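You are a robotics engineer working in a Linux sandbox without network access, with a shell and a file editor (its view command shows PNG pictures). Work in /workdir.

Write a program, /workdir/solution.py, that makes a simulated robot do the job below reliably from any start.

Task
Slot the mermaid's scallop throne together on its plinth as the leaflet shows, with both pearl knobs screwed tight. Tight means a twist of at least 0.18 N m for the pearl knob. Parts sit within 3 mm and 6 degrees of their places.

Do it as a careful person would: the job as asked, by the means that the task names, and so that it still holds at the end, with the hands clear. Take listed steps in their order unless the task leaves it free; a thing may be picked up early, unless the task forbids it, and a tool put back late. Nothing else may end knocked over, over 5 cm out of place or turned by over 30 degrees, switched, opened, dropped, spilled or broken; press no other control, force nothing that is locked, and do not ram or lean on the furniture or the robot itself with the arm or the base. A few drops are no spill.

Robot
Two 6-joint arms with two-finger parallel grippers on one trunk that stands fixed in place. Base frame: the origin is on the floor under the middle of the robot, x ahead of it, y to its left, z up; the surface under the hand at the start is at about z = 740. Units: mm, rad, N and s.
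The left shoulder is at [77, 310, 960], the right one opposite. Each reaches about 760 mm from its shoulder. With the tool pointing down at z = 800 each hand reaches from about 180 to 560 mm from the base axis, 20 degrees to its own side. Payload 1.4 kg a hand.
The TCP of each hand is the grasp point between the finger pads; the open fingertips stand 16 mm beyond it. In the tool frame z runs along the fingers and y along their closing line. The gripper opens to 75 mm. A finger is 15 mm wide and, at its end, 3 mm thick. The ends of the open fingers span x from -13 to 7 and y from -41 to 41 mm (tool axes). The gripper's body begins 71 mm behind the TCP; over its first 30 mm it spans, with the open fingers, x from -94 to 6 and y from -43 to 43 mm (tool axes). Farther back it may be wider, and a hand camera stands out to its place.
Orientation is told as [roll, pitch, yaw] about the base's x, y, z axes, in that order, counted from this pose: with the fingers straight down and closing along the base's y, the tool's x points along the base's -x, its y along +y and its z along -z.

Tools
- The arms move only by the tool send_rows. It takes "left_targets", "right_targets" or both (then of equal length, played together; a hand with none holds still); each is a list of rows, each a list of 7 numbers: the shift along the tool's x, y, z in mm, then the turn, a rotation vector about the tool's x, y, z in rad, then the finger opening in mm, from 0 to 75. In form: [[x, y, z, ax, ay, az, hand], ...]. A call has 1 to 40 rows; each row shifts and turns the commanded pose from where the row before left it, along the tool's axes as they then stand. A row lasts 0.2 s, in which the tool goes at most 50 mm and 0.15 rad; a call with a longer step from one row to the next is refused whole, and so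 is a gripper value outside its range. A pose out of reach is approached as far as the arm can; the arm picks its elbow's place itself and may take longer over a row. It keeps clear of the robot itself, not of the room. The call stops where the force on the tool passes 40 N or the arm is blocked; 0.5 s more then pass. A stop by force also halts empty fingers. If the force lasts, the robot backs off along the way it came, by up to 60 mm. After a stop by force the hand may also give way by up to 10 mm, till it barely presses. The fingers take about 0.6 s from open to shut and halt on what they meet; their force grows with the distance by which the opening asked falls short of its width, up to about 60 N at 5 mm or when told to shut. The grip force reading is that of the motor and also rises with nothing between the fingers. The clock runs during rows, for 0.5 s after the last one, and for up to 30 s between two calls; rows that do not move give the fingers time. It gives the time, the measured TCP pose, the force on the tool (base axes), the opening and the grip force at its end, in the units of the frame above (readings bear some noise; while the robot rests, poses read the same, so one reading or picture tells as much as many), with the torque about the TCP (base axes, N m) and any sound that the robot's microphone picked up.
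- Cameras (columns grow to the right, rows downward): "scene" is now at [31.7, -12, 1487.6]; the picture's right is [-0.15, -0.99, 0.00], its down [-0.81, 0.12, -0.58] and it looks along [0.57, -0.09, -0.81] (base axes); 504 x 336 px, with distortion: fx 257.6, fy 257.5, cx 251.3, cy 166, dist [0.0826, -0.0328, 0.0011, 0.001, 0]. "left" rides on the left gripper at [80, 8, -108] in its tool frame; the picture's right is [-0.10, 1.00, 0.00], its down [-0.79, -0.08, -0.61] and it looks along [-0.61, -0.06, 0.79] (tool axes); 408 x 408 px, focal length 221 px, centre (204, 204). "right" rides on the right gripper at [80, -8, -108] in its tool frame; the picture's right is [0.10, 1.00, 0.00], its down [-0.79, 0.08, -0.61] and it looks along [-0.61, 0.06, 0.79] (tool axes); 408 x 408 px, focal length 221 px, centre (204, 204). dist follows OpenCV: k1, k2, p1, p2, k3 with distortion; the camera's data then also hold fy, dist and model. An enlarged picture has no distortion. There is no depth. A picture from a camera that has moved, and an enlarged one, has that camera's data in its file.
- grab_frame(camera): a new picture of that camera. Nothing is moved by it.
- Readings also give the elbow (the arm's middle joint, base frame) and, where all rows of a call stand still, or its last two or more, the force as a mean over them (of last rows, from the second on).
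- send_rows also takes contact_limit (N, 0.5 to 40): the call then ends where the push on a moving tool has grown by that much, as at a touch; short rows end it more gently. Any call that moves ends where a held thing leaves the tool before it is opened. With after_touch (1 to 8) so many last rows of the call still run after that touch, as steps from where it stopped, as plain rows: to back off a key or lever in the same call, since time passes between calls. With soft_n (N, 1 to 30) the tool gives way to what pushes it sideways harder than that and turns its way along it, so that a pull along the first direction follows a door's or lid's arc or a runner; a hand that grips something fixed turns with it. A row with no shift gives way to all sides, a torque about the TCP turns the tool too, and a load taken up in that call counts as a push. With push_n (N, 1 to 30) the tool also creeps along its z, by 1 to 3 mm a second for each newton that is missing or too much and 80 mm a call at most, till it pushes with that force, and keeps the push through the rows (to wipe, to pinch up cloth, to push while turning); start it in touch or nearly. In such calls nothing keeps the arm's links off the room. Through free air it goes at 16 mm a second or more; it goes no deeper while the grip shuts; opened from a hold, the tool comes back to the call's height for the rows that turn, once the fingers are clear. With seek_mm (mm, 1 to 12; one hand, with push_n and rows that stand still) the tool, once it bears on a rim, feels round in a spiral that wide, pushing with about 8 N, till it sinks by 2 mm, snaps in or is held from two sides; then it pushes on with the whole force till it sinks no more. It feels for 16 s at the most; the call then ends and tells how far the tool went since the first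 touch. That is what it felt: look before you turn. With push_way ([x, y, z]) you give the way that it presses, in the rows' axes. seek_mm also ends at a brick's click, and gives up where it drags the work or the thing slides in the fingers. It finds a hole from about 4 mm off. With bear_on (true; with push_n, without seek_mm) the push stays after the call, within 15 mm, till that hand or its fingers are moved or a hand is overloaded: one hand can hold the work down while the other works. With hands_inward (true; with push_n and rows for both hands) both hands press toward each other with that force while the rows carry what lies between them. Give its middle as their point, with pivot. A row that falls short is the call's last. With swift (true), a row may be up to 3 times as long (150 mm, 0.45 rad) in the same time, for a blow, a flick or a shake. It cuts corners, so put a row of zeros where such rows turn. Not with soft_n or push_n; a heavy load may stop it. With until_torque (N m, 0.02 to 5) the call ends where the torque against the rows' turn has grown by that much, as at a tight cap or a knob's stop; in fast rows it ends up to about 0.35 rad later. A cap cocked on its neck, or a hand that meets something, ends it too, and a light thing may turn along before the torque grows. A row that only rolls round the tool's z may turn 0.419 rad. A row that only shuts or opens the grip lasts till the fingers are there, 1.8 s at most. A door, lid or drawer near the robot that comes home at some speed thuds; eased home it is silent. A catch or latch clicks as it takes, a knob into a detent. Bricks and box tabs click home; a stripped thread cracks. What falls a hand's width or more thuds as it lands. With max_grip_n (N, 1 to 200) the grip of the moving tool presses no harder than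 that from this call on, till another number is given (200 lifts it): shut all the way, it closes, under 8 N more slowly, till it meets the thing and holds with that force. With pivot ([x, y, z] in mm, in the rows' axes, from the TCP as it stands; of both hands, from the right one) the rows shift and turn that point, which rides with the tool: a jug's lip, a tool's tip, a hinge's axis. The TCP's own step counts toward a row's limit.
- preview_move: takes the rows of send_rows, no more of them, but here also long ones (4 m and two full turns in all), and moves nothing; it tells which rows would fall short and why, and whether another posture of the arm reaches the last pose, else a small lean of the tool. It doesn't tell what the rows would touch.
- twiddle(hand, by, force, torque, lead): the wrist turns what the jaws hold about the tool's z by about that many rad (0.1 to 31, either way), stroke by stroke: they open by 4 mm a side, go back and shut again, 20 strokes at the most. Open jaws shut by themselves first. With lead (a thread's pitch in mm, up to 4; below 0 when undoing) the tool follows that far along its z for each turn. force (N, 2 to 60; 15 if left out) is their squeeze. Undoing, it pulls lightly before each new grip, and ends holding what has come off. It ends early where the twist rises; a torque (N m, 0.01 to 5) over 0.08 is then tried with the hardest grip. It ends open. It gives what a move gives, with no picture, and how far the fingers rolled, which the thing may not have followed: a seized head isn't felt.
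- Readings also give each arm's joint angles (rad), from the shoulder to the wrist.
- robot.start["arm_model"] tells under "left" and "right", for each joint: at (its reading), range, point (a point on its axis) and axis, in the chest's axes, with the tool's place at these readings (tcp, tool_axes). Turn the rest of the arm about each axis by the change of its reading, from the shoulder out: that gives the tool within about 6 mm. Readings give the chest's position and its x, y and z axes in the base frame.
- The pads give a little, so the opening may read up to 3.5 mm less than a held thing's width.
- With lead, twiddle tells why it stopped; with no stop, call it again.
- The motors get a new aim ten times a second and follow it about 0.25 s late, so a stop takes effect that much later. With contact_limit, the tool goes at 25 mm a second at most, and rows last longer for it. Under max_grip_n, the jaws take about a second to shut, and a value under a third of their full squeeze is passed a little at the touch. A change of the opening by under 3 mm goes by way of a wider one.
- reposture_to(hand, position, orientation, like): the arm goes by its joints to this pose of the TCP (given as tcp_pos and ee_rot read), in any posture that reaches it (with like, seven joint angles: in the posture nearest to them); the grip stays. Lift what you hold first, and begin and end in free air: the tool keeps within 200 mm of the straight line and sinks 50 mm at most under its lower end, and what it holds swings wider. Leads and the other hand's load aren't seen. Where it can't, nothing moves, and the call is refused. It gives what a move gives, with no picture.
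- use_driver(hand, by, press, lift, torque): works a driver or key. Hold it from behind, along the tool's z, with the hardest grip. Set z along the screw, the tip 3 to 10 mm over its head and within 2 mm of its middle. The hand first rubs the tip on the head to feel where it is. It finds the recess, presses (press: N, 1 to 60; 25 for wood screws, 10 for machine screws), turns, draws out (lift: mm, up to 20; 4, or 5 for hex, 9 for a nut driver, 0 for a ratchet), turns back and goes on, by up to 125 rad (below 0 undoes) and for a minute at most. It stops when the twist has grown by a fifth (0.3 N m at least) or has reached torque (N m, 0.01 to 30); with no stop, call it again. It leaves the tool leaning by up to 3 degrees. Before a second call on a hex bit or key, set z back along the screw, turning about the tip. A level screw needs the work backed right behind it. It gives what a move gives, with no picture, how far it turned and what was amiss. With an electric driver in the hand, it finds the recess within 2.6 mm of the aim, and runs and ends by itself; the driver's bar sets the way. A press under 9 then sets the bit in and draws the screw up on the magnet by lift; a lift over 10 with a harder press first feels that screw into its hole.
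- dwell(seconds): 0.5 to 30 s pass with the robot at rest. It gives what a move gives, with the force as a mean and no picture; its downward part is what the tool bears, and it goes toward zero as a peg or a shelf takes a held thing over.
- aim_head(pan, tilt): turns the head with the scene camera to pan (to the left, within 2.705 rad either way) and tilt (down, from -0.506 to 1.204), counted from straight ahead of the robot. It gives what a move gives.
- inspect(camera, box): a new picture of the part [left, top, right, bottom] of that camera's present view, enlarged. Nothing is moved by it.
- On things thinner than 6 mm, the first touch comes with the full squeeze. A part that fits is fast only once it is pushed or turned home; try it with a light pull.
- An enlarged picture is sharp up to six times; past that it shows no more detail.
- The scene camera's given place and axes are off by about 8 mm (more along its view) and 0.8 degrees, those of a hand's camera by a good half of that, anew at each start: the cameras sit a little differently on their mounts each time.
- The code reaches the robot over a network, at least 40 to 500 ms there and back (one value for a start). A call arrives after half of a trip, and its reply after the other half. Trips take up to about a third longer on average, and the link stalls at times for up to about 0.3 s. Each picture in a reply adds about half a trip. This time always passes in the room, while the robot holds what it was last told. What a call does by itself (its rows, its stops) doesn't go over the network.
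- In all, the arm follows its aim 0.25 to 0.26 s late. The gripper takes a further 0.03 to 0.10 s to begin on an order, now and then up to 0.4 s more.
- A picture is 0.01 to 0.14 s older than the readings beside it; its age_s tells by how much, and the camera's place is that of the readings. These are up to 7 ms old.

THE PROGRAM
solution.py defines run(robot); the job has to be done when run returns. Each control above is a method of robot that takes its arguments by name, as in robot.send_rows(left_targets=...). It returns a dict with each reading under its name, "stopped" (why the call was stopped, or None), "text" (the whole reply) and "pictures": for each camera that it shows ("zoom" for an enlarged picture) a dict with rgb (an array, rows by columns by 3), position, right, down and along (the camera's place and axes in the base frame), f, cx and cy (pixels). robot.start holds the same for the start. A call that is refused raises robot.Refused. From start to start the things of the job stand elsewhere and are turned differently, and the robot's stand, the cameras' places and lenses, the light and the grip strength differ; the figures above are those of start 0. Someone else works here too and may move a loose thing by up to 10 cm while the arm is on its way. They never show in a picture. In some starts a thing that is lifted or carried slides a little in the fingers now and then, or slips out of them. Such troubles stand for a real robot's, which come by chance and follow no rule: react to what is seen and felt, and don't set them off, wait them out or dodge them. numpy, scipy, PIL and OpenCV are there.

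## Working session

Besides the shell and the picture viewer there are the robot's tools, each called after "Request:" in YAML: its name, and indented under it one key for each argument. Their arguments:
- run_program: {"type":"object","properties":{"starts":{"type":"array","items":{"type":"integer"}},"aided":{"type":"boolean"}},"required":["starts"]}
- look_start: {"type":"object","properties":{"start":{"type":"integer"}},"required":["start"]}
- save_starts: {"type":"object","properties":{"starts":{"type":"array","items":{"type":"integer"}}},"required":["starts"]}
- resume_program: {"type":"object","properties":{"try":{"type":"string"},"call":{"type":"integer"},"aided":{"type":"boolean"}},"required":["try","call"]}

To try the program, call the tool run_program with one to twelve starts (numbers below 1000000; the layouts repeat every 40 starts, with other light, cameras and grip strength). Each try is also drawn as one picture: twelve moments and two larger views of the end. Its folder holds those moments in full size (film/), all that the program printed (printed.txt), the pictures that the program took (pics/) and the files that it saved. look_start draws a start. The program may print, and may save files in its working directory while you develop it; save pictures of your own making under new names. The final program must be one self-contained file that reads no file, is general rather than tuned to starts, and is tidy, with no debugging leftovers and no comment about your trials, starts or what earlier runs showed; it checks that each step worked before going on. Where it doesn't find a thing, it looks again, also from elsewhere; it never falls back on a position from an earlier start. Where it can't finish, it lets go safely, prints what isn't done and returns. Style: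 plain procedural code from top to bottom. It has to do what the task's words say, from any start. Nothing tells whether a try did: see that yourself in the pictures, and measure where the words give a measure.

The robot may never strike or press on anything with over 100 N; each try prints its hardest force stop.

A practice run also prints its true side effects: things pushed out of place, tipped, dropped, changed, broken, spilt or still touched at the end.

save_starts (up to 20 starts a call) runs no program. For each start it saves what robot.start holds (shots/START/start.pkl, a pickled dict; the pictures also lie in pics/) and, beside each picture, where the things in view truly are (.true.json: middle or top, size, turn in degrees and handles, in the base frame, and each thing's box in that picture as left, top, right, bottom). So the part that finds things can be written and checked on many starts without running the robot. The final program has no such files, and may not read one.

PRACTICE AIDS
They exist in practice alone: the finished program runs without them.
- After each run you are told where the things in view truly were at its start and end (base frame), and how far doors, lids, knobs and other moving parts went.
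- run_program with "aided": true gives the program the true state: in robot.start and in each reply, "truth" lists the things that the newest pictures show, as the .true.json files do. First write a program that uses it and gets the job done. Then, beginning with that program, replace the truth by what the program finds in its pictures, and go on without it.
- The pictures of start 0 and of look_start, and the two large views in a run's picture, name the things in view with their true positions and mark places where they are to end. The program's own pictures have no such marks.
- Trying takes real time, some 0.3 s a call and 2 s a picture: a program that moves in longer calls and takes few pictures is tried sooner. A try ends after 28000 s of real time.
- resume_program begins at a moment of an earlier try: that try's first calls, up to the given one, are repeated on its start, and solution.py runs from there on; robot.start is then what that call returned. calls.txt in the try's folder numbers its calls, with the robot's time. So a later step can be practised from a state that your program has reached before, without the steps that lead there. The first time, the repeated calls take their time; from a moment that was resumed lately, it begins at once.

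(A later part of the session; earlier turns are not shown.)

```bash
cd /workdir && cat src/h_sight.py src/i_plan.py
```

```text
# ---------------------------------------------------------------- looking with the hands' cameras

FINGER_OUTLINE = ((-43.3, 39.3, -29.5), (-29.4, 38.6, -12.8), (-17.3, 37.8, .7), (-5.2, 37.8, 14.5), (1.7, 37.7, 14.4),
                  (5.5, 38.4, 15.8), (6, 40.6, 14.1), (5.7, 43, 1.8), (5.9, 45.3, -11.7), (6.3, 47.3, -17.7),
                  (6.3, 53.2, -31.5), (6.5, 60, -48.4))
DRIFT = (1.5, 1.5, 1.5, .45, .45, .45)  # how firmly a sighting is held to the tool's expected pose
CLEAR = .9  # mm of doubt in a good sighting
FIRM_UP_TO = {'rib rack': 35}  # higher up, the ribs lean this way and that in their holes


def camera_mount(hand, picture):
    """Where a hand's camera sits on the tool, from its picture of the open fingers."""
    side = SIDES[hand]
    nominal = frame(79.6, -7.9 * side, -107.9, -37.75, 0, 90 - 5.6 * side)
    outlines = np.array(FINGER_OUTLINE[::-1]), np.array(FINGER_OUTLINE) * (1, -1, 1)
    edges = [edge(a, b, (1, 0, 0), (1, 0, 0), RIM, np.linalg.norm(a - b) / 4) for points in outlines
             for a, b in zip(points, points[1:])]
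    view = make_view(picture['rgb'], nominal, picture['f'], picture['cx'], picture['cy'])
    pose = locate([view], dict(edges=np.vstack(edges), planes=[]), np.eye(4), (8, 8, 8, .5, .5, .5), [[]],
                  12, (0,), (-12, -6, 0, 6, 12))[0]
    return inv(pose) @ nominal


def hand_view(hand, points, least=.3):
    return enlarged(hand, tool_pose(hand) @ ARMS[hand]['mount'], ARMS[hand]['lens'], points, least)


def spot(name, points):
    """Finds a board anew with the head camera, if the arms let enough of it show; returns the view."""
    view, form, hiding = head_view(points), whole(name), blockers(family(name))
    showing, at_best = (edge_pixels(view, seen_edges(view, form, place(name), blocking), place(name))[3].sum()
                        for blocking in (hiding, []))
    if showing > 60:
        pose, shares, _ = locate([view], form, place(name), ON_TABLE, [hiding], 14, (-3, 0, 3))
        if shares[0] > SURE:
            put(name, flat(pose), None)
        elif shares[0] < SURE * showing / at_best - .05:
            raise Trouble(f'the {name} is not where it was')
    return view


def sight(hand, names, points):
    """Finds boards with the hand's camera and learns from them where the hand truly is.

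    Returns the view and by how many mm the hand's place is still in doubt.
    """
    view, tool, known = hand_view(hand, points), tool_pose(hand), bool(ARMS[hand]['sightings'])
    form = joined([(whole(name), inv(tool) @ place(name)) for name in names])
    firm = dict(form, edges=form['edges'][carry(tool, form['edges'][:, :3])[:, 2] < TABLE + FIRM_UP_TO.get(names[0], np.inf)])
    hiding = [blockers([member for name in names for member in family(name)])]
    searches = [(14, (-3, 0, 3), (-6, 0, 6)), (50, (-8, -4, 0, 4, 8), (-25, -12, 0, 12, 25))]
    for search in searches[not known:]:
        found = locate([view], form, tool, DRIFT if known else FREE, hiding, *search)[0]
        for part in (firm, form):
            edges = seen_edges(view, part, found, hiding[0])
            pose, shares, spread = refine([view], [edges], found, tool, DRIFT if known else FREE, (4, 3, 2, 2, 2, 1.5, 1.5))
            if shares[0] > .5 and spread[:3].prod() < .6:
                view['pose'] = tool @ inv(pose) @ view['pose']
                learn_error(hand, view['pose'] @ inv(ARMS[hand]['mount']))
                return view, spread[:3].max()
    return view, np.inf


def study(hand, name, points):
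    """The hand's and the head's view of a part of a board, which agree on where it is."""
    from_head = spot(name, points)
    from_hand, doubt = sight(hand, [name], points)
    if doubt > 2:
        raise Trouble(f'the {hand} camera does not find the {name}')
    return [from_hand, from_head]


def remeasure(name, views, spread, reach=5):
    """Measures how a thing lies on its holder; tells whether the views bear it out."""
    leans = product((-3.5, 0, 3.5), (-4, 0, 4)) if THINGS[name]['on'] == 'rib rack' else ()
    pose, shares, _ = locate(views, form_of(name), place(name), spread, [blockers([name])] * len(views), reach,
                             hints=[place(name) @ frame(roll=roll, pitch=pitch) for roll, pitch in leans])
    if shares.max() > .4:
        put(name, pose, THINGS[name]['on'])
    return shares.max() > .4


# The ways in which a thing may slide between the pads, in the tool's axes; a ball shows only the first of them.
SLIDES = np.array([frame(x, 0, z, pitch=pitch) for x, z, pitch in product(range(-8, 9), range(-8, 9), range(-12, 13))])
BALL_SLIDES = np.array([frame(x) for x in range(-8, 9)])


def in_hand(hand, name, views):
    """Measures how a thing lies in the fingers; returns the share of its edges that each view bears out."""
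    tool, hiding = tool_pose(hand), blockers([name])
    slides, free = (BALL_SLIDES, np.array([1, 1, .02, .01, .01, .01])) if name in KNOBS else (SLIDES, np.ones(6))
    form = joined([(form_of(name), THINGS[name]['pose'])])
    edge_sets = [seen_edges(view, form, tool, hiding) for view in views]
    counts = [len(edges) for edges in edge_sets]
    votes = sum(support(view, edges, tool @ slides) for view, edges in zip(views, edge_sets))
    pose, shares, _ = refine(views, edge_sets, tool, tool, free * (.7, .5, .7, .5, .7, .5))
    slid = tool @ slides[votes.argmax()]
    moved, moved_shares, _ = refine(views, edge_sets, slid, slid, free * (1.5, .5, 1.5, .5, 1.5, .5))
    if (moved_shares - shares) @ counts > .03 * sum(counts):
        pose, shares = moved, moved_shares
    put(name, pose @ THINGS[name]['pose'], hand)
    return shares


# ---------------------------------------------------------------- how things are held and where they go

PAD = 8.
RIBS = (('purple 1', 3), ('purple 2', -3), ('orange 1', 2), ('orange 2', -2), ('yellow 1', 1), ('yellow 2', -1), ('pink 1', 0))
IN_PLATE_RACK = {name: frame(0, y, 8) for name, y in zip(('rail 1', 'rail 2', 'panel 1', 'panel 2'), ROWS)}
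IN_RIB_RACK = {name: frame(x, y, 22.3, pitch=2 * (name != 'pink 1')) for name, x, y in (
    ('purple 1', -75, -63), ('orange 2', -75, -21), ('pink 1', -75, 21), ('orange 1', -75, 63),
    ('yellow 2', 25, -63), ('purple 2', 25, 21), ('yellow 1', 25, 63))}
KNOBS = ('knob 1', 'knob 2')

# The places on the plinth, in the leaflet's order; a part fits each of its places in any of the ways listed.
PLACES = {'panel 1': [frame(-45, 0, 10, yaw=yaw) for yaw in (90, -90)],
          'panel 2': [frame(45, 0, 10, yaw=yaw) for yaw in (90, -90)],
          'rail 1': [frame(0, 28, 50, yaw=yaw) for yaw in (0, 180)],
          'rail 2': [frame(0, -28, 50, yaw=yaw) for yaw in (0, 180)],
          'seat': [frame(z=80)],
          **{name: [frame(*post, 87, yaw=yaw) for yaw in range(0, 360, 20)] for name, post in zip(KNOBS, POSTS)},
          **{name: [frame(21 * k, 40, 103, yaw=yaw) for yaw, fits in ((0, k >= 0), (180, k <= 0)) if fits] for name, k in RIBS},
          'cushion': [frame(0, -8, 87, yaw=yaw) for yaw in (0, 180)]}


def pinches(x, y, z, tilts, yaws=(0, 180)):
    """Poses of the tool with the middle of its pads at a point."""
    return [frame(x, y, z, pitch=tilt, yaw=yaw) @ DOWN @ frame(z=-PAD) for tilt in tilts for yaw in yaws]


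def tilt_of(pose):
    return np.degrees(np.arccos(np.clip(-np.array(pose)[..., 2, 2], -1, 1)))


GRIPS = dict(panel=pinches(0, 0, 59, range(-30, 31, 10)), rail=pinches(0, 0, 21, range(-30, 31, 10)),
             seat=pinches(0, 40, 18, range(-20, 21, 10)),
             knob=pinches(0, 0, 11.5, (0,), range(0, 360, 15)), cushion=pinches(0, 0, 13, (0, -15, 15)),
             **{colour: pinches(x + 2 * np.sin(np.radians(lean)), 0, z + 2, range(-50, 51, 5))
                for colour, (x, z, _, _, lean) in HEADS.items()})
FAR_GRIPS = dict(knob=GRIPS['knob'] + pinches(0, 0, 13, (25, 15, -15, -25, -35), range(0, 360, 15)),
                 cushion=[grip for x in (0, -22, 22) for grip in pinches(x, 0, 13, (15, 0, -15, -25, -35, -45))])
HANDLES = {'yellow 2': pinches(13, 0, 48, range(-30, 31, 15)), 'pink 1': pinches(0, 0, 52, range(-30, 31, 15)),
           'rail 1': GRIPS['rail']}
THICKNESS = dict(seat=22, knob=26, cushion=54)
OPENINGS = dict(seat=44, knob=48, cushion=75)
FROM_ABOVE = [[frame(z=30)]]


def kind_of(name):
    return THINGS[name]['kind']


def later(name):
    return list(PLACES)[list(PLACES).index(name) + 1:]


def places_of(name):
    """A part's places on the plinth; those on the seat go by where the seat has come to lie."""
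    if THINGS['seat']['on'] == 'plinth' and name in later(KNOBS[-1]):
        return [THINGS['seat']['pose'] @ inv(PLACES['seat'][0]) @ goal for goal in PLACES[name]]
    return PLACES[name]


def leaning(name, goal):
    """The cushion goes down with its front edge first, so that the fingers keep clear of the ribs."""
    if name != 'cushion':
        return np.eye(4)
    front = -goal[1, 1]
    return frame(y=25 * front) @ frame(roll=-12 * front) @ frame(y=-25 * front)


def thickness(name):
    return THICKNESS.get(kind_of(name), 6)


def open_for(name):
    return OPENINGS.get(kind_of(name), 20)


def jaws_room(pose, opening, room):
    """How clear the gripper is at a pose and on its way down to it."""
    form = (claw if opening < 25 else gripper)(round(opening))
    return min(over_table(form, pose) + 3, *[clearance(form, frame(z=rise) @ pose, room, 8.) for rise in (0, 20, 45)])


def passages(name, goal):
    """For each way of fitting a part, the poses from its place that take the most of an arm's reach."""
    if name == 'cushion':
        return FROM_ABOVE
    return [[frame(z=20) @ stages[0][0], frame(z=15)] for _, stages in ways_in(name, goal)]


def reach_by(hand, poses, ways, grips):
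    """The arm's leeway for each grip on a thing at each of the poses, by the best of the ways."""
    return np.max([np.min([reach(hand, np.array(poses)[:, None] @ step @ np.array(grips)) for step in way], 0) for way in ways], 0)


def best_grip(name, grips, goals, start=None, room=None, hands=SIDES, ways=None):
    """The merit, hand, grip and goal that give the most reach and room at a thing's place and at one of its goals."""
    start, room = place(name) if start is None else start, room or obstacles(family(name))
    options = []
    for hand in hands:
        near = reach_by(hand, [start], FROM_ABOVE, grips)[0]
        for goal, ways_there in zip(goals, ways or [FROM_ABOVE] * len(goals)):
            far = np.minimum(near, reach_by(hand, [goal], ways_there, grips)[0])
            options += [(min(spare, 35) + .02 * spare - tilt_of(grip) ** 2 / 110, hand, grip, goal)
                        for spare, grip in zip(far, grips) if spare > 6]
    best = None
    for merit, hand, grip, goal in sorted(options, key=lambda option: -option[0]):
        if best and merit < best[0]:
            break
        gaps = [jaws_room(start @ grip, open_for(name), room)]
        if gaps[0] > 1:
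            gaps.append(jaws_room(goal @ grip, thickness(name) + 7, room))
        merit -= 3 * sum(6 - min(room_left, 6) for room_left in gaps)
        if min(gaps) > 1 and (not best or merit > best[0]):
            best = merit, hand, grip, goal
    return best


def fitters(name, plinth, room):
    """The hands that may fit a part; a knob needs a wrist with room to turn at its place."""
    return [hand for hand in SIDES if name not in KNOBS or stroke_of(hand, name, plinth, room)[0] >= 40]


def final_grip(name, start, plinth, room):
    """The best grip for taking a part from start to its place."""
    goals = [plinth @ goal @ leaning(name, goal) for goal in places_of(name)]
    return best_grip(name, GRIPS[kind_of(name)], goals, start, room, fitters(name, plinth, room),
                     [passages(name, goal) for goal in places_of(name)])


# ---------------------------------------------------------------- where to build

@lru_cache
def ground_plan(kind):
    """The corners and the sides of a shape as seen from above."""
    hull = ConvexHull(np.vstack(SHAPES[kind]['solids'])[:, :2])
    return np.c_[hull.points[hull.vertices], np.zeros(len(hull.vertices)), np.ones(len(hull.vertices))].T, hull.equations


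def apart(name, poses, other_name, other_pose):
    """The gap on the table between a thing at each of the poses and another thing."""
    (corners, sides), (other_corners, other_sides) = ground_plan(kind_of(name)), ground_plan(kind_of(other_name))
    poses = inv(other_pose) @ np.array(poses)
    return np.maximum((other_sides @ (poses @ corners)[..., (0, 1, 3), :]).min(-1).max(-1),
                      (sides @ (np.linalg.inv(poses) @ other_corners)[..., (0, 1, 3), :]).min(-1).max(-1))


def beyond_table(name, poses):
    return (ROBOT['table'] @ (np.array(poses) @ ground_plan(kind_of(name))[0])[..., (0, 1, 3), :]).max((-1, -2))


def on_table(*skip):
    return [name for name, thing in THINGS.items() if thing['on'] is None and name not in skip]


def slide_path(start, goal, count=6, bend=1):
    """A board's poses from start to goal; it goes sideways and turns near the robot (bend 1) or far from it (-1)."""
    (x, y), turn = (goal - start)[:2, 3], wrap(heading(goal) - heading(start))
    shares = np.arange(1, count + 1) / count
    early, late = 1 - (1 - shares) ** 1.45, shares ** 1.45
    ahead, aside = (early, late) if x * bend < 0 else (late, early)
    return [frame(x * a, y * b) @ start @ frame(yaw=turn * b) for a, b in zip(ahead, aside)]


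def tow_path(start, goal, post, count):
    """The plinth's poses while one post is led to its place.

    The plinth trails behind the post, and the pads' friction can turn it only a little more or less than that.
    """
    pin, poses = frame(*post), [start]
    for wanted in slide_path(start @ pin, goal @ pin, count):
        now = poses[-1] @ pin
        x, y = (inv(now) @ wanted)[:2, 3]
        trail, hold = np.degrees((post[0] * y - post[1] * x, 28 * np.hypot(x, y))) / 20000
        turn = np.clip(wrap(heading(goal) - heading(now)), trail - hold, trail + hold)
        poses.append(frame(*wanted[:3, 3], yaw=heading(now) + turn) @ inv(pin))
    return poses[1:]


def path_of(name, goal, bend=1):
    """A board's poses on its way to a goal; the plinth is towed by its posts in turn."""
    if name != 'plinth':
        return slide_path(place(name), goal, bend=bend)
    poses = [place(name)]
    for post, count in zip(POSTS * 2, (4, 2, 1)):
        poses += tow_path(poses[-1], goal, post, count)
    return poses[1:]


def cramp(name, paths, others):
    """By how many mm a board's paths come too near to other things, given with their poses."""
    worst = np.zeros(len(paths))
    for other_name, pose in others:
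        wanted = np.minimum(apart(name, place(name), other_name, pose) + np.linspace(-3, 12, paths.shape[1]), 18)
        worst = np.maximum(worst, (wanted - apart(name, paths, other_name, pose)).max(-1))
    return worst


def ease(hand, poses, grips, ways=FROM_ABOVE):
    """How comfortable each grip is on a thing at each of the poses."""
    return (np.minimum(reach_by(hand, poses, ways, grips), 40) - tilt_of(grips) ** 2 / 110).astype(np.float32)


def merits(plinths, racks, names):
    """For each pair of places of the plinth and the rib rack, the comfort of the steps, mainly of the hardest."""
    steps = []
    for name in names:
        grips, best = GRIPS[kind_of(name)], np.full((len(plinths), len(racks)), -999, np.float32)
        if name in IN_RIB_RACK:
            room = [obstacle(form_of(rib), place(rib)) for rib in later(name) if rib in IN_RIB_RACK]
        else:
            room = obstacles([*BOARDS, *PLACES])
        if kind_of(name) not in FAR_GRIPS:
            grips = [grip for grip in grips if jaws_room(place(name) @ grip, open_for(name), room) > 2] or grips
        for hand in SIDES:
            there = np.max([ease(hand, plinths @ goal @ leaning(name, goal), grips, passages(name, goal))
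                            for goal in PLACES[name][:2]], 0)
            if name in IN_RIB_RACK:
                here = ease(hand, racks @ IN_RIB_RACK[name], grips)
            else:
                here = ease(hand, [place(name)], grips) + (999 if kind_of(name) in FAR_GRIPS else 10)
            for k in range(len(grips)):
                np.maximum(best, np.minimum(there[:, k, None], here[:, k]), out=best)
        steps.append(best)
    hardest = np.min(steps, 0)
    return hardest - 1.5 * (14 - hardest).clip(0) + np.mean(steps, 0) - 40


def choices(name, goals, fixed, bend=1):
    """Those of a board's goals that lie on the table and have a way to them, their paths and their costs."""
    start = place(name)
    goals = np.array([start, *goals])
    goals = goals[beyond_table(name, goals) < max(30, beyond_table(name, start) + 1)]
    paths = np.array([path_of(name, goal, bend) for goal in goals])
    costs = 2 * cramp(name, paths, [(other_name, place(other_name)) for other_name in fixed])
    costs += np.minimum(2 * cramp(name, paths, [('cushion', place('cushion'))]), 12)
    costs[0] = -4
    costs += .15 * beyond_table(name, goals).clip(0) + np.array([gap(start, goal) for goal in goals]) @ (.03, .16)
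    return goals[costs < 40], paths[costs < 40], costs[costs < 40]


def homes():
    """Places of the rib rack that count as its first one."""
    return np.array([frame(x, y) @ ROBOT['rack home'] @ frame(yaw=turn) for x in range(-36, 1, 12)
                     for y in range(-24, 37, 12) for turn in range(-24, 25, 8) if np.hypot(x, y) < 39])


def home_costs(racks):
    """How far from home each place of the rib rack is, and how awkward it is to take the last rib there."""
    away = np.array([gap(ROBOT['rack home'], rack) for rack in racks])
    last = racks @ IN_RIB_RACK['pink 1']
    easy = np.max([ease(hand, last, GRIPS['pink']).max(1) for hand in SIDES], 0)
    return 25 - easy.clip(None, 25) + away @ (.2, .2) + 999 * (away > (40, 25)).any(1)


def plan_places():
    """Where to draw the rib rack and then the plinth, so that the arms reach all that they have to."""
    x, y, yaw = *place('rib rack')[:2, 3], heading(place('rib rack'))
    fixed = on_table('rib rack', 'plinth', 'cushion', *KNOBS)
    racks, _, rack_costs = choices('rib rack', [frame(x - near, y + left, TABLE, yaw=yaw + turn) for near in range(15, 196, 15)
                                                for left in range(-150, 76, 15) for turn in range(-24, 37, 12)], fixed + ['plinth'])
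    plinths, paths, costs = choices('plinth', [frame(x, y, TABLE, yaw=yaw) for x in range(290, 480, 12)
                                               for y in range(-240, 60, 12) for yaw in range(-110, -9, 10)], fixed)
    costs += np.min([cost + 2 * (20 - apart('plinth', plinths, 'rib rack', home)).clip(0)
                     for home, cost in zip(homes(), home_costs(homes()))], 0)
    costs += [.22 * max(0, heading(plinth) + 55) for plinth in plinths]  # the head should see the ribs' faces
    score = merits(paths[:, -1], racks, PLACES) - costs[:, None] - rack_costs
    best = -np.inf, None, None
    for k in np.argsort(-score.max(0)):
        better = np.nonzero(score[:, k] > best[0])[0]
        if len(better):
            total = score[better, k] - 2 * cramp('plinth', paths[better], [('rib rack', racks[k])])
            best = max(best, (total.max(), plinths[better[total.argmax()]], racks[k]), key=lambda plan: plan[0])
    return best[1:]


def rib_merit(name, rack):
    """The merit of a rib's best grip when it's its turn, with the rack at a pose."""
    plinth, waiting = place('plinth'), family('rib rack')
    parts = [(form_of(rib), plinth @ places_of(rib)[0] if name in later(rib) else rack @ THINGS[rib]['pose'])
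             for rib in waiting[1:] if rib != name]
    room = obstacles(waiting) + [obstacle(*part) for part in parts + [(form_of('rib rack'), rack)]]
    return (final_grip(name, rack @ THINGS[name]['pose'], plinth, room) or [-99])[0]


def rack_move(names, goals, more_costs=lambda racks: 0):
    """The best of these places of the rib rack for fitting the named ribs, and the bend of the way to it."""
    options = {}
    for bend in (1, -1):
        racks, _, costs = choices('rib rack', goals, on_table('rib rack', 'cushion'), bend)
        costs += more_costs(racks) - merits(place('plinth')[None], racks, names)[0].clip(None, 0) / 2
        for cost, rack in zip(costs, racks):
            if cost < options.get(rack.tobytes(), [np.inf])[0]:
                options[rack.tobytes()] = cost, rack, bend
    best = np.inf, None, None
    for cost, rack, bend in sorted(options.values(), key=lambda option: option[0])[:120]:
        for name in names:
            if cost < best[0]:
                cost += max(0, 15 - rib_merit(name, rack))
        if cost < best[0]:
            best = cost, rack, bend
    return best[1:]


def nearer_plate_rack():
    """Where the plate rack should stand: where it does, or a little nearer if its last panel is hard to reach."""
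    goals = [frame(x, y) @ place('plate rack') @ frame(yaw=turn) for x in (-24, -36) for y in (-12, 0, 12) for turn in (-10, 0, 10)]
    goals, _, costs = choices('plate rack', goals, on_table('plate rack', 'cushion'))
    easy = ease('right', goals @ IN_PLATE_RACK['panel 2'], pinches(0, 0, 59, (-10, 0, 10))).max(1)
    return goals[(easy.clip(None, 20) - costs).argmax()]
```

```bash
cd /workdir && cat src/j_handle.py src/k_fit.py
```

```text
# ---------------------------------------------------------------- taking things up and moving them about the table

PLAY = np.array([8, 8, 0, 0, 0, .12])


def approach(hand, name, grip_pose, opening=None):
    """Brings the open fingers round a thing, which is found anew from just above."""
    holder = THINGS[name]['on']
    park(other(hand))
    room = obstacles([name])
    roomy = [wide for wide in (32, 26) if wide > open_for(name) and clearance(claw(wide), place(name) @ grip_pose, room) > 10]
    ARMS[hand]['opening'] = opening or [*roomy, open_for(name)][0]
    rise = np.vstack(form_of(name)['solids'])[:, 2].max() - grip_pose[2, 3] + 42
    travel_over(hand, place(name) @ grip_pose, rise)
    if holder:
        remeasure(name, study(hand, holder, surround(holder, 10)), (3, .5, .3, 2, 2, 1))
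    elif name in BOARDS:
        study(hand, name, surround(name, 15))
    else:
        doubt = sight(hand, loose_boards(), surround(name, 250))[1]
        spread = NEAR_TABLE if name == 'cushion' else (30, 30, 0 if doubt < CLEAR else 6, 0, 0, 0)
        if not remeasure(name, [hand_view(hand, surround(name, 35))], spread, 18):
            ROBOT['empty spots'].append(place(name))
            raise Trouble(f'the {name} is not where it was')
    pose = place(name) @ grip_pose
    glide(hand, frame(z=rise - 22) @ pose)
    settle(hand, frame(z=rise - 26) @ pose, 2.5, 2)
    glide(hand, pose, 6)
    settle(hand, pose)
    if gap(tool_pose(hand), pose)[0] > 5:
        raise Trouble(f'the fingers do not get round the {name}')


def holds(hand, name):
    return -4 < width(hand) - thickness(name) < 2.5


def take(hand, name, grip_pose):
    """Grips a thing and lifts it clear of its holder."""
    approach(hand, name, grip_pose)
    holder, sag = THINGS[name]['on'], lag(hand)
    grip(hand, 0)
    if not holds(hand, name):
        raise Trouble(f'the grip on the {name} failed')
    slid = to_step(inv(tool_pose(hand)) @ place(name) @ grip_pose) * (1, 0, 1, 0, 1, 0)
    THINGS[name].update(on=hand, pose=from_step(slid) @ inv(grip_pose))
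    if holder:
        draw_out(hand, name, holder, sag)
    else:
        lift(hand, 32, 5)
    if not holds(hand, name):
        raise Trouble(f'the {name} has slipped out of the fingers')


def draw_out(hand, name, rack, sag):
    """Sets a gripped part upright in its rack and draws it out; a part that jams would take the rack along."""
    square = heading(place(rack)) + 90 * round((heading(place(name)) - heading(place(rack))) / 90)
    upright, held = frame(*place(name)[:3, 3], yaw=square), inv(tool_pose(hand)) @ place(rack)
    for _ in range(3):
        bring(hand, name, upright, sag=sag)
        wiggle(hand, name, upright, (0, 0, 0), sag, 3, rise=36)
        if place(name)[2, 3] > upright[2, 3] + 27:
            return
        view, hiding = hand_view(hand, surround(rack, 10)), [blockers(family(rack))]
        stayed, followed = (locate([view], whole(rack), pose, (2, 2, 2, 3, 3, 3), hiding, 5)[1][0]
                            for pose in (place(rack), tool_pose(hand) @ held))
        if followed < stayed + .05:
            return
    bring(hand, name, upright, sag=sag)
    let_go(hand, name, rack, sag)
    raise Trouble(f'the {name} sticks in the {rack}')


def bring(hand, name, pose, stride=6., force=(0, 0, 0), point=(0, 0, 0), sag=None):
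    """Aims to bring a held thing to a pose, and to press there with a force (N, base axes) at a point of it."""
    aim = nudged(as_read(hand, pose @ inv(THINGS[name]['pose'])), lag(hand) if sag is None else sag)
    play(hand, line(ARMS[hand]['aim'], pressing(hand, aim, np.array(force), carry(pose, point)), stride))
    if not holds(hand, name):
        raise Trouble(f'the {name} has slipped out of the fingers')


def tilted(point, to, roll=0., pitch=0., yaw=0.):
    """A part's pose, from its place, that is turned and has a point of it at another."""
    return frame(*to, roll, pitch, yaw) @ frame(*-np.array(point, float))


def wiggle(hand, name, pose, point, sag, rounds, push=0., rise=0.):
    """Rocks a part a little about a point, while pressing it down or drawing it up."""
    aims, count = [], 6 * rounds
    for k, angle in enumerate(np.arange(count + 1) * np.pi / 3):
        size = min(1, (count - k) / 3)
        rocked = pose @ tilted(point, point, size * np.sin(angle), size * np.cos(angle), .8 * size * np.sin(angle / 2))
        aim = nudged(as_read(hand, frame(z=rise * k / count) @ rocked @ inv(THINGS[name]['pose'])), sag)
        aim = pressing(hand, aim, -push * min(1, (k + 2) / 6) * UP, carry(pose, point))
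        aims += line((aims or [ARMS[hand]['aim']])[-1], aim, 10)
    play(hand, aims)


def draw_off(hand, opening):
    grip(hand, opening)
    lift(hand, 45)


def let_go(hand, name, holder, sag):
    """Unloads the arm, opens the fingers a little and draws them up off the thing."""
    bring(hand, name, place(name), sag=sag)
    put(name, place(name), holder)
    draw_off(hand, thickness(name) + (12 if name == 'cushion' else 8))


def drag(name, path_to, handle, grips):
    """Slides a board by a handle, a thing that stands in it or the board's own post; path_to gives so many poses of its way."""
    end = path_to(6)[-1]
    option = best_grip(handle, grips, [end @ inv(place(name)) @ place(handle)], room=obstacles([handle]))
    if not option:
        raise Trouble(f'no hand can draw the {name}')
    _, hand, grip_pose, _ = option
    approach(hand, handle, grip_pose)
    sag, opening = lag(hand), ARMS[hand]['opening']
    grip(hand, 0)
    if not holds(hand, handle):
        raise Trouble(f'the grip on the {handle} failed')
    held = inv(place(name)) @ tool_pose(hand)
    tools = [pose @ held for pose in [place(name)] + path_to(int(max(np.array(gap(place(name), end)) / (8, 2.5))) + 2)]
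    pull, aims = 7. if name == 'plinth' else 2.5, []
    for k, (before, tool) in enumerate(zip(tools, tools[1:])):
        way = (tool - before)[:3, 3]
        force = pull * min(1, (k + 1) / 3) * way / np.linalg.norm(way)
        aims += line((aims or [ARMS[hand]['aim']])[-1], pressing(hand, nudged(as_read(hand, tool), sag), force, tool[:3, 3]), 20)
    play(hand, aims)
    for _ in range(2):
        shift(hand, between(tool_pose(hand), tools[-1]) * (.8, .8, 0, 0, 0, .8), 5)
    relax(hand)
    put(name, flat(tool_pose(hand) @ inv(held)), None)
    grip(hand, opening)
    lift(hand, 85, 8)
    park(hand)
    find_board(name)


def find_board(name):
    """Finds a board in full view that may have shifted and turned a good deal."""
    view, hiding, start = head_view(surround(name, 50)), [blockers(family(name))], place(name)
    fits = [locate([view], whole(name), start @ frame(yaw=turn), ON_TABLE, hiding, 45, (-3, 0, 3)) for turn in range(-27, 28, 9)]
    pose, shares, _ = max(fits, key=lambda fit: fit[1][0])
    if shares[0] < SURE:
        raise Trouble(f'the {name} is not where it should be')
    put(name, flat(pose), None)


def draw_rack(name, goal, handle, slack=(10, 6), bend=1):
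    """Draws a rack to within slack (mm, degrees) of a goal; each pull goes on by the handle's play."""
    play_left = between(place(name), goal).clip(-PLAY, PLAY) * .7
    for _ in range(3):
        if (np.array(gap(place(name), goal)) < slack).all():
            return
        target = nudged(goal, play_left)
        drag(name, lambda count: slide_path(place(name), target, count, bend), handle, HANDLES[handle])
        play_left = between(place(name), target).clip(-PLAY, PLAY)
    if (np.array(gap(place(name), goal)) > 2 * np.array(slack)).any():
        raise Trouble(f'the {name} does not follow')


def draw_plinth(goal):
    """Tows the plinth to a goal, by its posts in turn; the fingers twist on the post the way that it has to turn."""
    for post in POSTS * 2:
        pin = frame(*post)
        if gap(place('plinth') @ pin, goal @ pin)[0] > 18:
            twist = np.clip(wrap(heading(goal) - heading(tow_path(place('plinth'), goal, post, 6)[-1])), -12, 12)
            drag('plinth', lambda count: [pose @ pin @ frame(yaw=twist * (k + 1) / count) @ inv(pin)
                                          for k, pose in enumerate(tow_path(place('plinth'), goal, post, count))],
                 'plinth', pinches(*post, 56, (0, -15, -25, -35), range(0, 360, 15)))


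def outlook(name, plinth, rack):
    """The obstacles as they will stand when it is a loose thing's turn."""
    earlier = [part for part in PLACES if name in later(part)]
    moved = [(form_of('plinth'), plinth)] + [(form_of(part), plinth @ PLACES[part][0]) for part in earlier]
    moved.append((form_of('rib rack'), place('rib rack')) if name == 'cushion' else (whole('rib rack'), rack))
    return obstacles([*earlier, name, 'plinth', *family('rib rack')]) + [obstacle(*part) for part in moved]


def lies_well(name, pose, plinth, room):
    option = final_grip(name, pose, plinth, room)
    return bool(option) and option[0] > 10


def free_spots(name, others, *teams):
    """Places on the table clear of the others, the best first: roomy, near, and in reach of a hand from each team."""
    spots = np.array([frame(x, y, TABLE) for x in range(220, 600, 20) for y in range(-460, 420, 20)])
    spots = spots[beyond_table(name, spots) < -15]
    gaps = np.min([apart(name, spots, *thing) for thing in others], 0).clip(None, 60)
    spare = np.min([np.max([reach(hand, spots @ GRIPS['knob'][0]) for hand in team or SIDES], 0) for team in teams], 0)
    order = np.argsort(.04 * np.linalg.norm((spots - place(name))[:, :3, 3], axis=1) - gaps - spare.clip(None, 40))
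    return spots[order[gaps[order] > 12]]


def stow(name, plinth, rack):
    """If need be, moves a loose thing out of the boards' ways, or to where a hand can take it up upright at its turn."""
    start, now, then = place(name), obstacles([name]), outlook(name, plinth, rack)
    swept = [(board, pose) for board, goal in (('plinth', plinth), ('rib rack', rack))
             for pose in path_of(board, goal) if gap(place(board), goal)[0] > 1]
    in_the_way = any(apart(name, start, board, pose) < min(apart(name, start, board, place(board)) - 4, 14) for board, pose in swept)
    if not in_the_way and lies_well(name, start, plinth, then):
        return
    grips = np.array([grip for grip in FAR_GRIPS[kind_of(name)] if jaws_room(start @ grip, open_for(name), now) > 1]).reshape(-1, 4, 4)
    movers = [hand for hand in SIDES if len(grips) and reach_by(hand, [start], FROM_ABOVE, grips).max() > 6]
    others = swept + [(thing, place(thing)) for thing in on_table(name)] + [('rib rack', ROBOT['rack home'])]
    option, weighed = None, 0
    for free in free_spots(name, others, movers, fitters(name, plinth, then)) if movers else ():
        goals = [free @ frame(yaw=heading(start) + turn) for turn in (0, 30, -30, 60, -60, 90, -90)]
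        goals = [goal for goal in goals if beyond_table(name, goal) < -10 and min(apart(name, goal, *thing) for thing in others) > 18]
        move = best_grip(name, grips, goals, room=now, hands=movers)
        if move and lies_well(name, move[3], plinth, then):
            option = move
            break
        option, weighed = option or (in_the_way and move), weighed + bool(move)
        if weighed > 40:
            break
    if option:
        _, hand, grip_pose, THINGS[name]['spot'] = option
        take(hand, name, grip_pose)
        set_down(hand, name)


def set_down(hand, name):
    goal = THINGS[name]['spot']
    travel_over(hand, goal @ inv(THINGS[name]['pose']), 35)
    sight(hand, loose_boards(), carry(goal, block(-250, 250, -250, 250, 0, 50)))
    bring(hand, name, frame(z=10) @ goal)
    sag = lag(hand)
    bring(hand, name, goal, 3, (0, 0, -2.5), sag=sag)
    let_go(hand, name, None, sag)
    put(name, flat(place(name)), None)
    THINGS[name]['spot'] = None


# ---------------------------------------------------------------- fitting the parts
# The joints are too soft and sticky to hit a slot outright. So a part goes in tilted: its lowest corner lands in the
# opening, is pushed against the opening's sides, and only then is the part set upright and pressed home.

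def gauge(hand, name, goal):
    """Measures a held part against the plinth and what stands on it."""
    solids = np.vstack(form_of(name)['solids'])
    box = block(*np.c_[np.minimum(solids.min(0) - 15, (-70, -55, 0)), np.maximum(solids.max(0) + 10, (70, 55, 0))].ravel())
    points = np.vstack([carry(pose, box) for pose in (place(name), place('plinth') @ goal)])
    from_head = spot('plinth', points)
    from_hand, doubt = sight(hand, ['plinth'], points)
    if in_hand(hand, name, [from_hand, from_head] if doubt < CLEAR else [from_hand]).max() < .35:
        raise Trouble(f'the {name} is not seen in the fingers')
    if doubt >= CLEAR:
        pose, shares, _ = locate([from_head], form_of(name), place(name), (2, 2, 1.5, .7, .7, .7), [blockers([name])], 8)
        if shares[0] > .5:
            learn_error(hand, pose @ inv(THINGS[name]['pose']))


def stage(pose, force, allowed=None, stride=3.):
    """A pose for a part, the force at its leading point, the miss that is allowed there, and the mm a row."""
    return pose, force, allowed, stride


def corner_stages(half, foot, depth, pitch, push, x, y):
    """For a foot that goes into a closed slot, with its corner at the signs x and y first."""
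    point, corner = (half * x, 3 * y, foot), np.array([(half + .4) * x, 3.4 * y, foot + depth])

    def pose(along, across, z, share=1.):
        return tilted(point, corner - (along * x, across * y, -z), -8 * y * share, pitch * x * share)

    return point, [stage(pose(4.5, 3.4, 0), (0, 0, -2)), stage(pose(4.5, 0, -1), (0, 2.5 * y, -2), 5),
                   stage(pose(0, 0, -4), (push * x, 1.2 * y, -2), 5), stage(pose(0, 0, -7, 0), (x, y, -3), 4)]


def rail_stages(x, y):
    """For a rail, which drops into the panels' notches and is slid to and fro, tail down, till its own notches catch.

    The panels lean along with it at first, so each slide has to go well beyond the rail's place.
    """
    point = (0, 3 * y, 0)
    slides = [stage(tilted(point, (12 * way, 3 * y, z), 0, -pitch * x), (push * way, 0, -3.5), None, 2.)
              for way, z, pitch in ((x, 16, 6), (-x, 11, 4), (x, 11, 3.5)) for push in (1, 2.5, 4)]
    return point, [stage(tilted(point, (-2 * x, 0, 30), -8 * y), (0, 0, -3)),
                   stage(tilted(point, (-2 * x, 3.4 * y, 29), -8 * y), (0, 2 * y, -3), 12),
                   stage(tilted(point, (-2 * x, 3 * y, 18), 0, -6 * x), (0, 0, -2), 9),
                   *slides, stage(tilted(point, (0, 3 * y, 4)), (0, 0, -2), 8)]


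def seat_stages(x):
    """For the seat, whose holes catch on the front of the posts' tips."""
    point, rise = (0, POSTS[0][1], 0), POST_TOP - 80
    return point, [stage(tilted(point, (0, point[1] - 3, rise), 8), (0, 0, -2)),
                   stage(tilted(point, (0, point[1], rise - 1), 8), (.8 * x, 2.5, -2), 5),
                   stage(tilted(point, (0, point[1], rise - 3), 6), (-.8 * x, 2, -2), 5),
                   stage(tilted(point, (0, point[1], rise - 8)), (0, .5, -2), 4)]


def knob_stages(x):
    """For a knob, whose bore catches on the side of the post's tip."""
    point, rise = (0, 0, 0), POST_TOP - 87
    return point, [stage(tilted(point, (-4 * x, 0, rise + .5), 0, -10 * x), (0, 0, -2)),
                   stage(tilted(point, (x, 0, rise - 1), 0, -10 * x), (2 * x, 0, -2), 9),
                   stage(tilted(point, (0, 0, rise - 4)), (.5 * x, 0, -3), 3.5)]


def ways_in(name, goal):
    """The ways to fit a part: each a leading point of it and a list of stages."""
    kind, signs = kind_of(name), list(product((-1, 1), (-1, 1)))
    if kind == 'panel':
        return [corner_stages(45, 0, 10, 3, 3, x, y) for x, y in signs]
    if kind == 'rail':
        return [rail_stages(x, -np.sign(goal[1, 3] * goal[1, 1])) for x in (-1, 1)]
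    if kind in ('seat', 'knob'):
        return [(seat_stages if kind == 'seat' else knob_stages)(x) for x in (-1, 1)]
    return [corner_stages(6, -TENON, TENON, 5, 2, x, y) for x, y in signs if x < 0 or kind == 'pink']


def comfort(hand, name, goal, way, room):
    tools = [place('plinth') @ goal @ pose @ inv(THINGS[name]['pose']) for pose, *_ in way[1]]
    return (min(reach(hand, [frame(z=15) @ tool for tool in tools]).min(), 30)
            + 4 * min(clearance(claw(6), tool, room, 6.) for tool in tools))


def miss_of(name, goal):
    """The shift (mm) and the turn (degrees) of a part from its place."""
    step = to_step(inv(place('plinth') @ goal) @ place(name))
    return step[:3], np.degrees(step[3:])


def press_home(hand, name, goal, sag):
    """Presses a part that has entered all the way down; tells whether it got there."""
    wiggle(hand, name, place('plinth') @ goal, (0, 0, -TENON * (name in IN_RIB_RACK)), sag, 2, push=6)
    if miss_of(name, goal)[0][2] > 4:
        return False
    gauge(hand, name, goal)
    x, y, z = miss_of(name, goal)[0]
    return max(abs(x), abs(y)) < 3 and -7 < z < 2.5


def insert(hand, name, goal, finish):
    """Works a held part into its place, trying one way after the other; returns the arm's sag there."""
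    room = obstacles([name])
    ways = sorted(ways_in(name, goal), key=lambda way: -comfort(hand, name, goal, way, room))
    best = comfort(hand, name, goal, ways[0], room)
    ways = [way for way in ways if comfort(hand, name, goal, way, room) > best - 15]
    travel_over(hand, place('plinth') @ goal @ ways[0][1][0][0] @ inv(THINGS[name]['pose']), 32)
    gauge(hand, name, goal)
    for point, stages in (ways * 6)[:6]:
        bring(hand, name, frame(z=18) @ place('plinth') @ goal @ stages[0][0])
        bring(hand, name, frame(z=9) @ place('plinth') @ goal @ stages[0][0])
        gauge(hand, name, goal)
        home = place('plinth') @ goal
        for rise in (5, 3.5):
            bring(hand, name, frame(z=rise) @ home @ stages[0][0])
        sag = lag(hand)
        for pose, force, allowed, stride in stages:
            x, y, z = carry(inv(home) @ place(name), point) - carry(pose, point)
            if z > -3 and (allowed or x * force[0] <= 0):
                bring(hand, name, home @ pose, stride, home[:3, :3] @ force, point, sag)
                x, y, z = carry(inv(home) @ place(name), point) - carry(pose, point)
                if allowed and max(abs(x), abs(y), z - 1) > allowed:
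                    break
        else:
            if finish(hand, name, goal, sag):
                return sag
        bring(hand, name, place(name), sag=sag)
        shift(hand, (0, 0, 12 + (stages[0][0] - inv(home) @ place(name))[2, 3]), 4)
    raise Trouble(f'the {name} does not go in')


def measure_place(hand, name, goal):
    """How far (mm, degrees) a part that has been let go is from its place; a hand over it may help to see that."""
    put(name, place('plinth') @ goal, None)
    points = surround(name, 45)
    views = [spot('plinth', points)]
    if hand:
        from_hand, doubt = sight(hand, ['plinth'], points)
        views = [from_hand] + views if doubt < CLEAR else views
    put(name, place('plinth') @ goal, 'plinth')
    if not (remeasure(name, views, (9, 9, .5, .5, .5, 6), 12) if name == 'cushion' else remeasure(name, views, (2,) * 6)):
        raise Trouble(f'the {name} is not seen in its place')
    return np.linalg.norm(miss_of(name, goal), axis=1)


def check_place(hand, name, goal):
    if (measure_place(hand, name, goal) > (2.6, 5.5)).any():
        raise Trouble(f'the {name} is not quite in its place')
```

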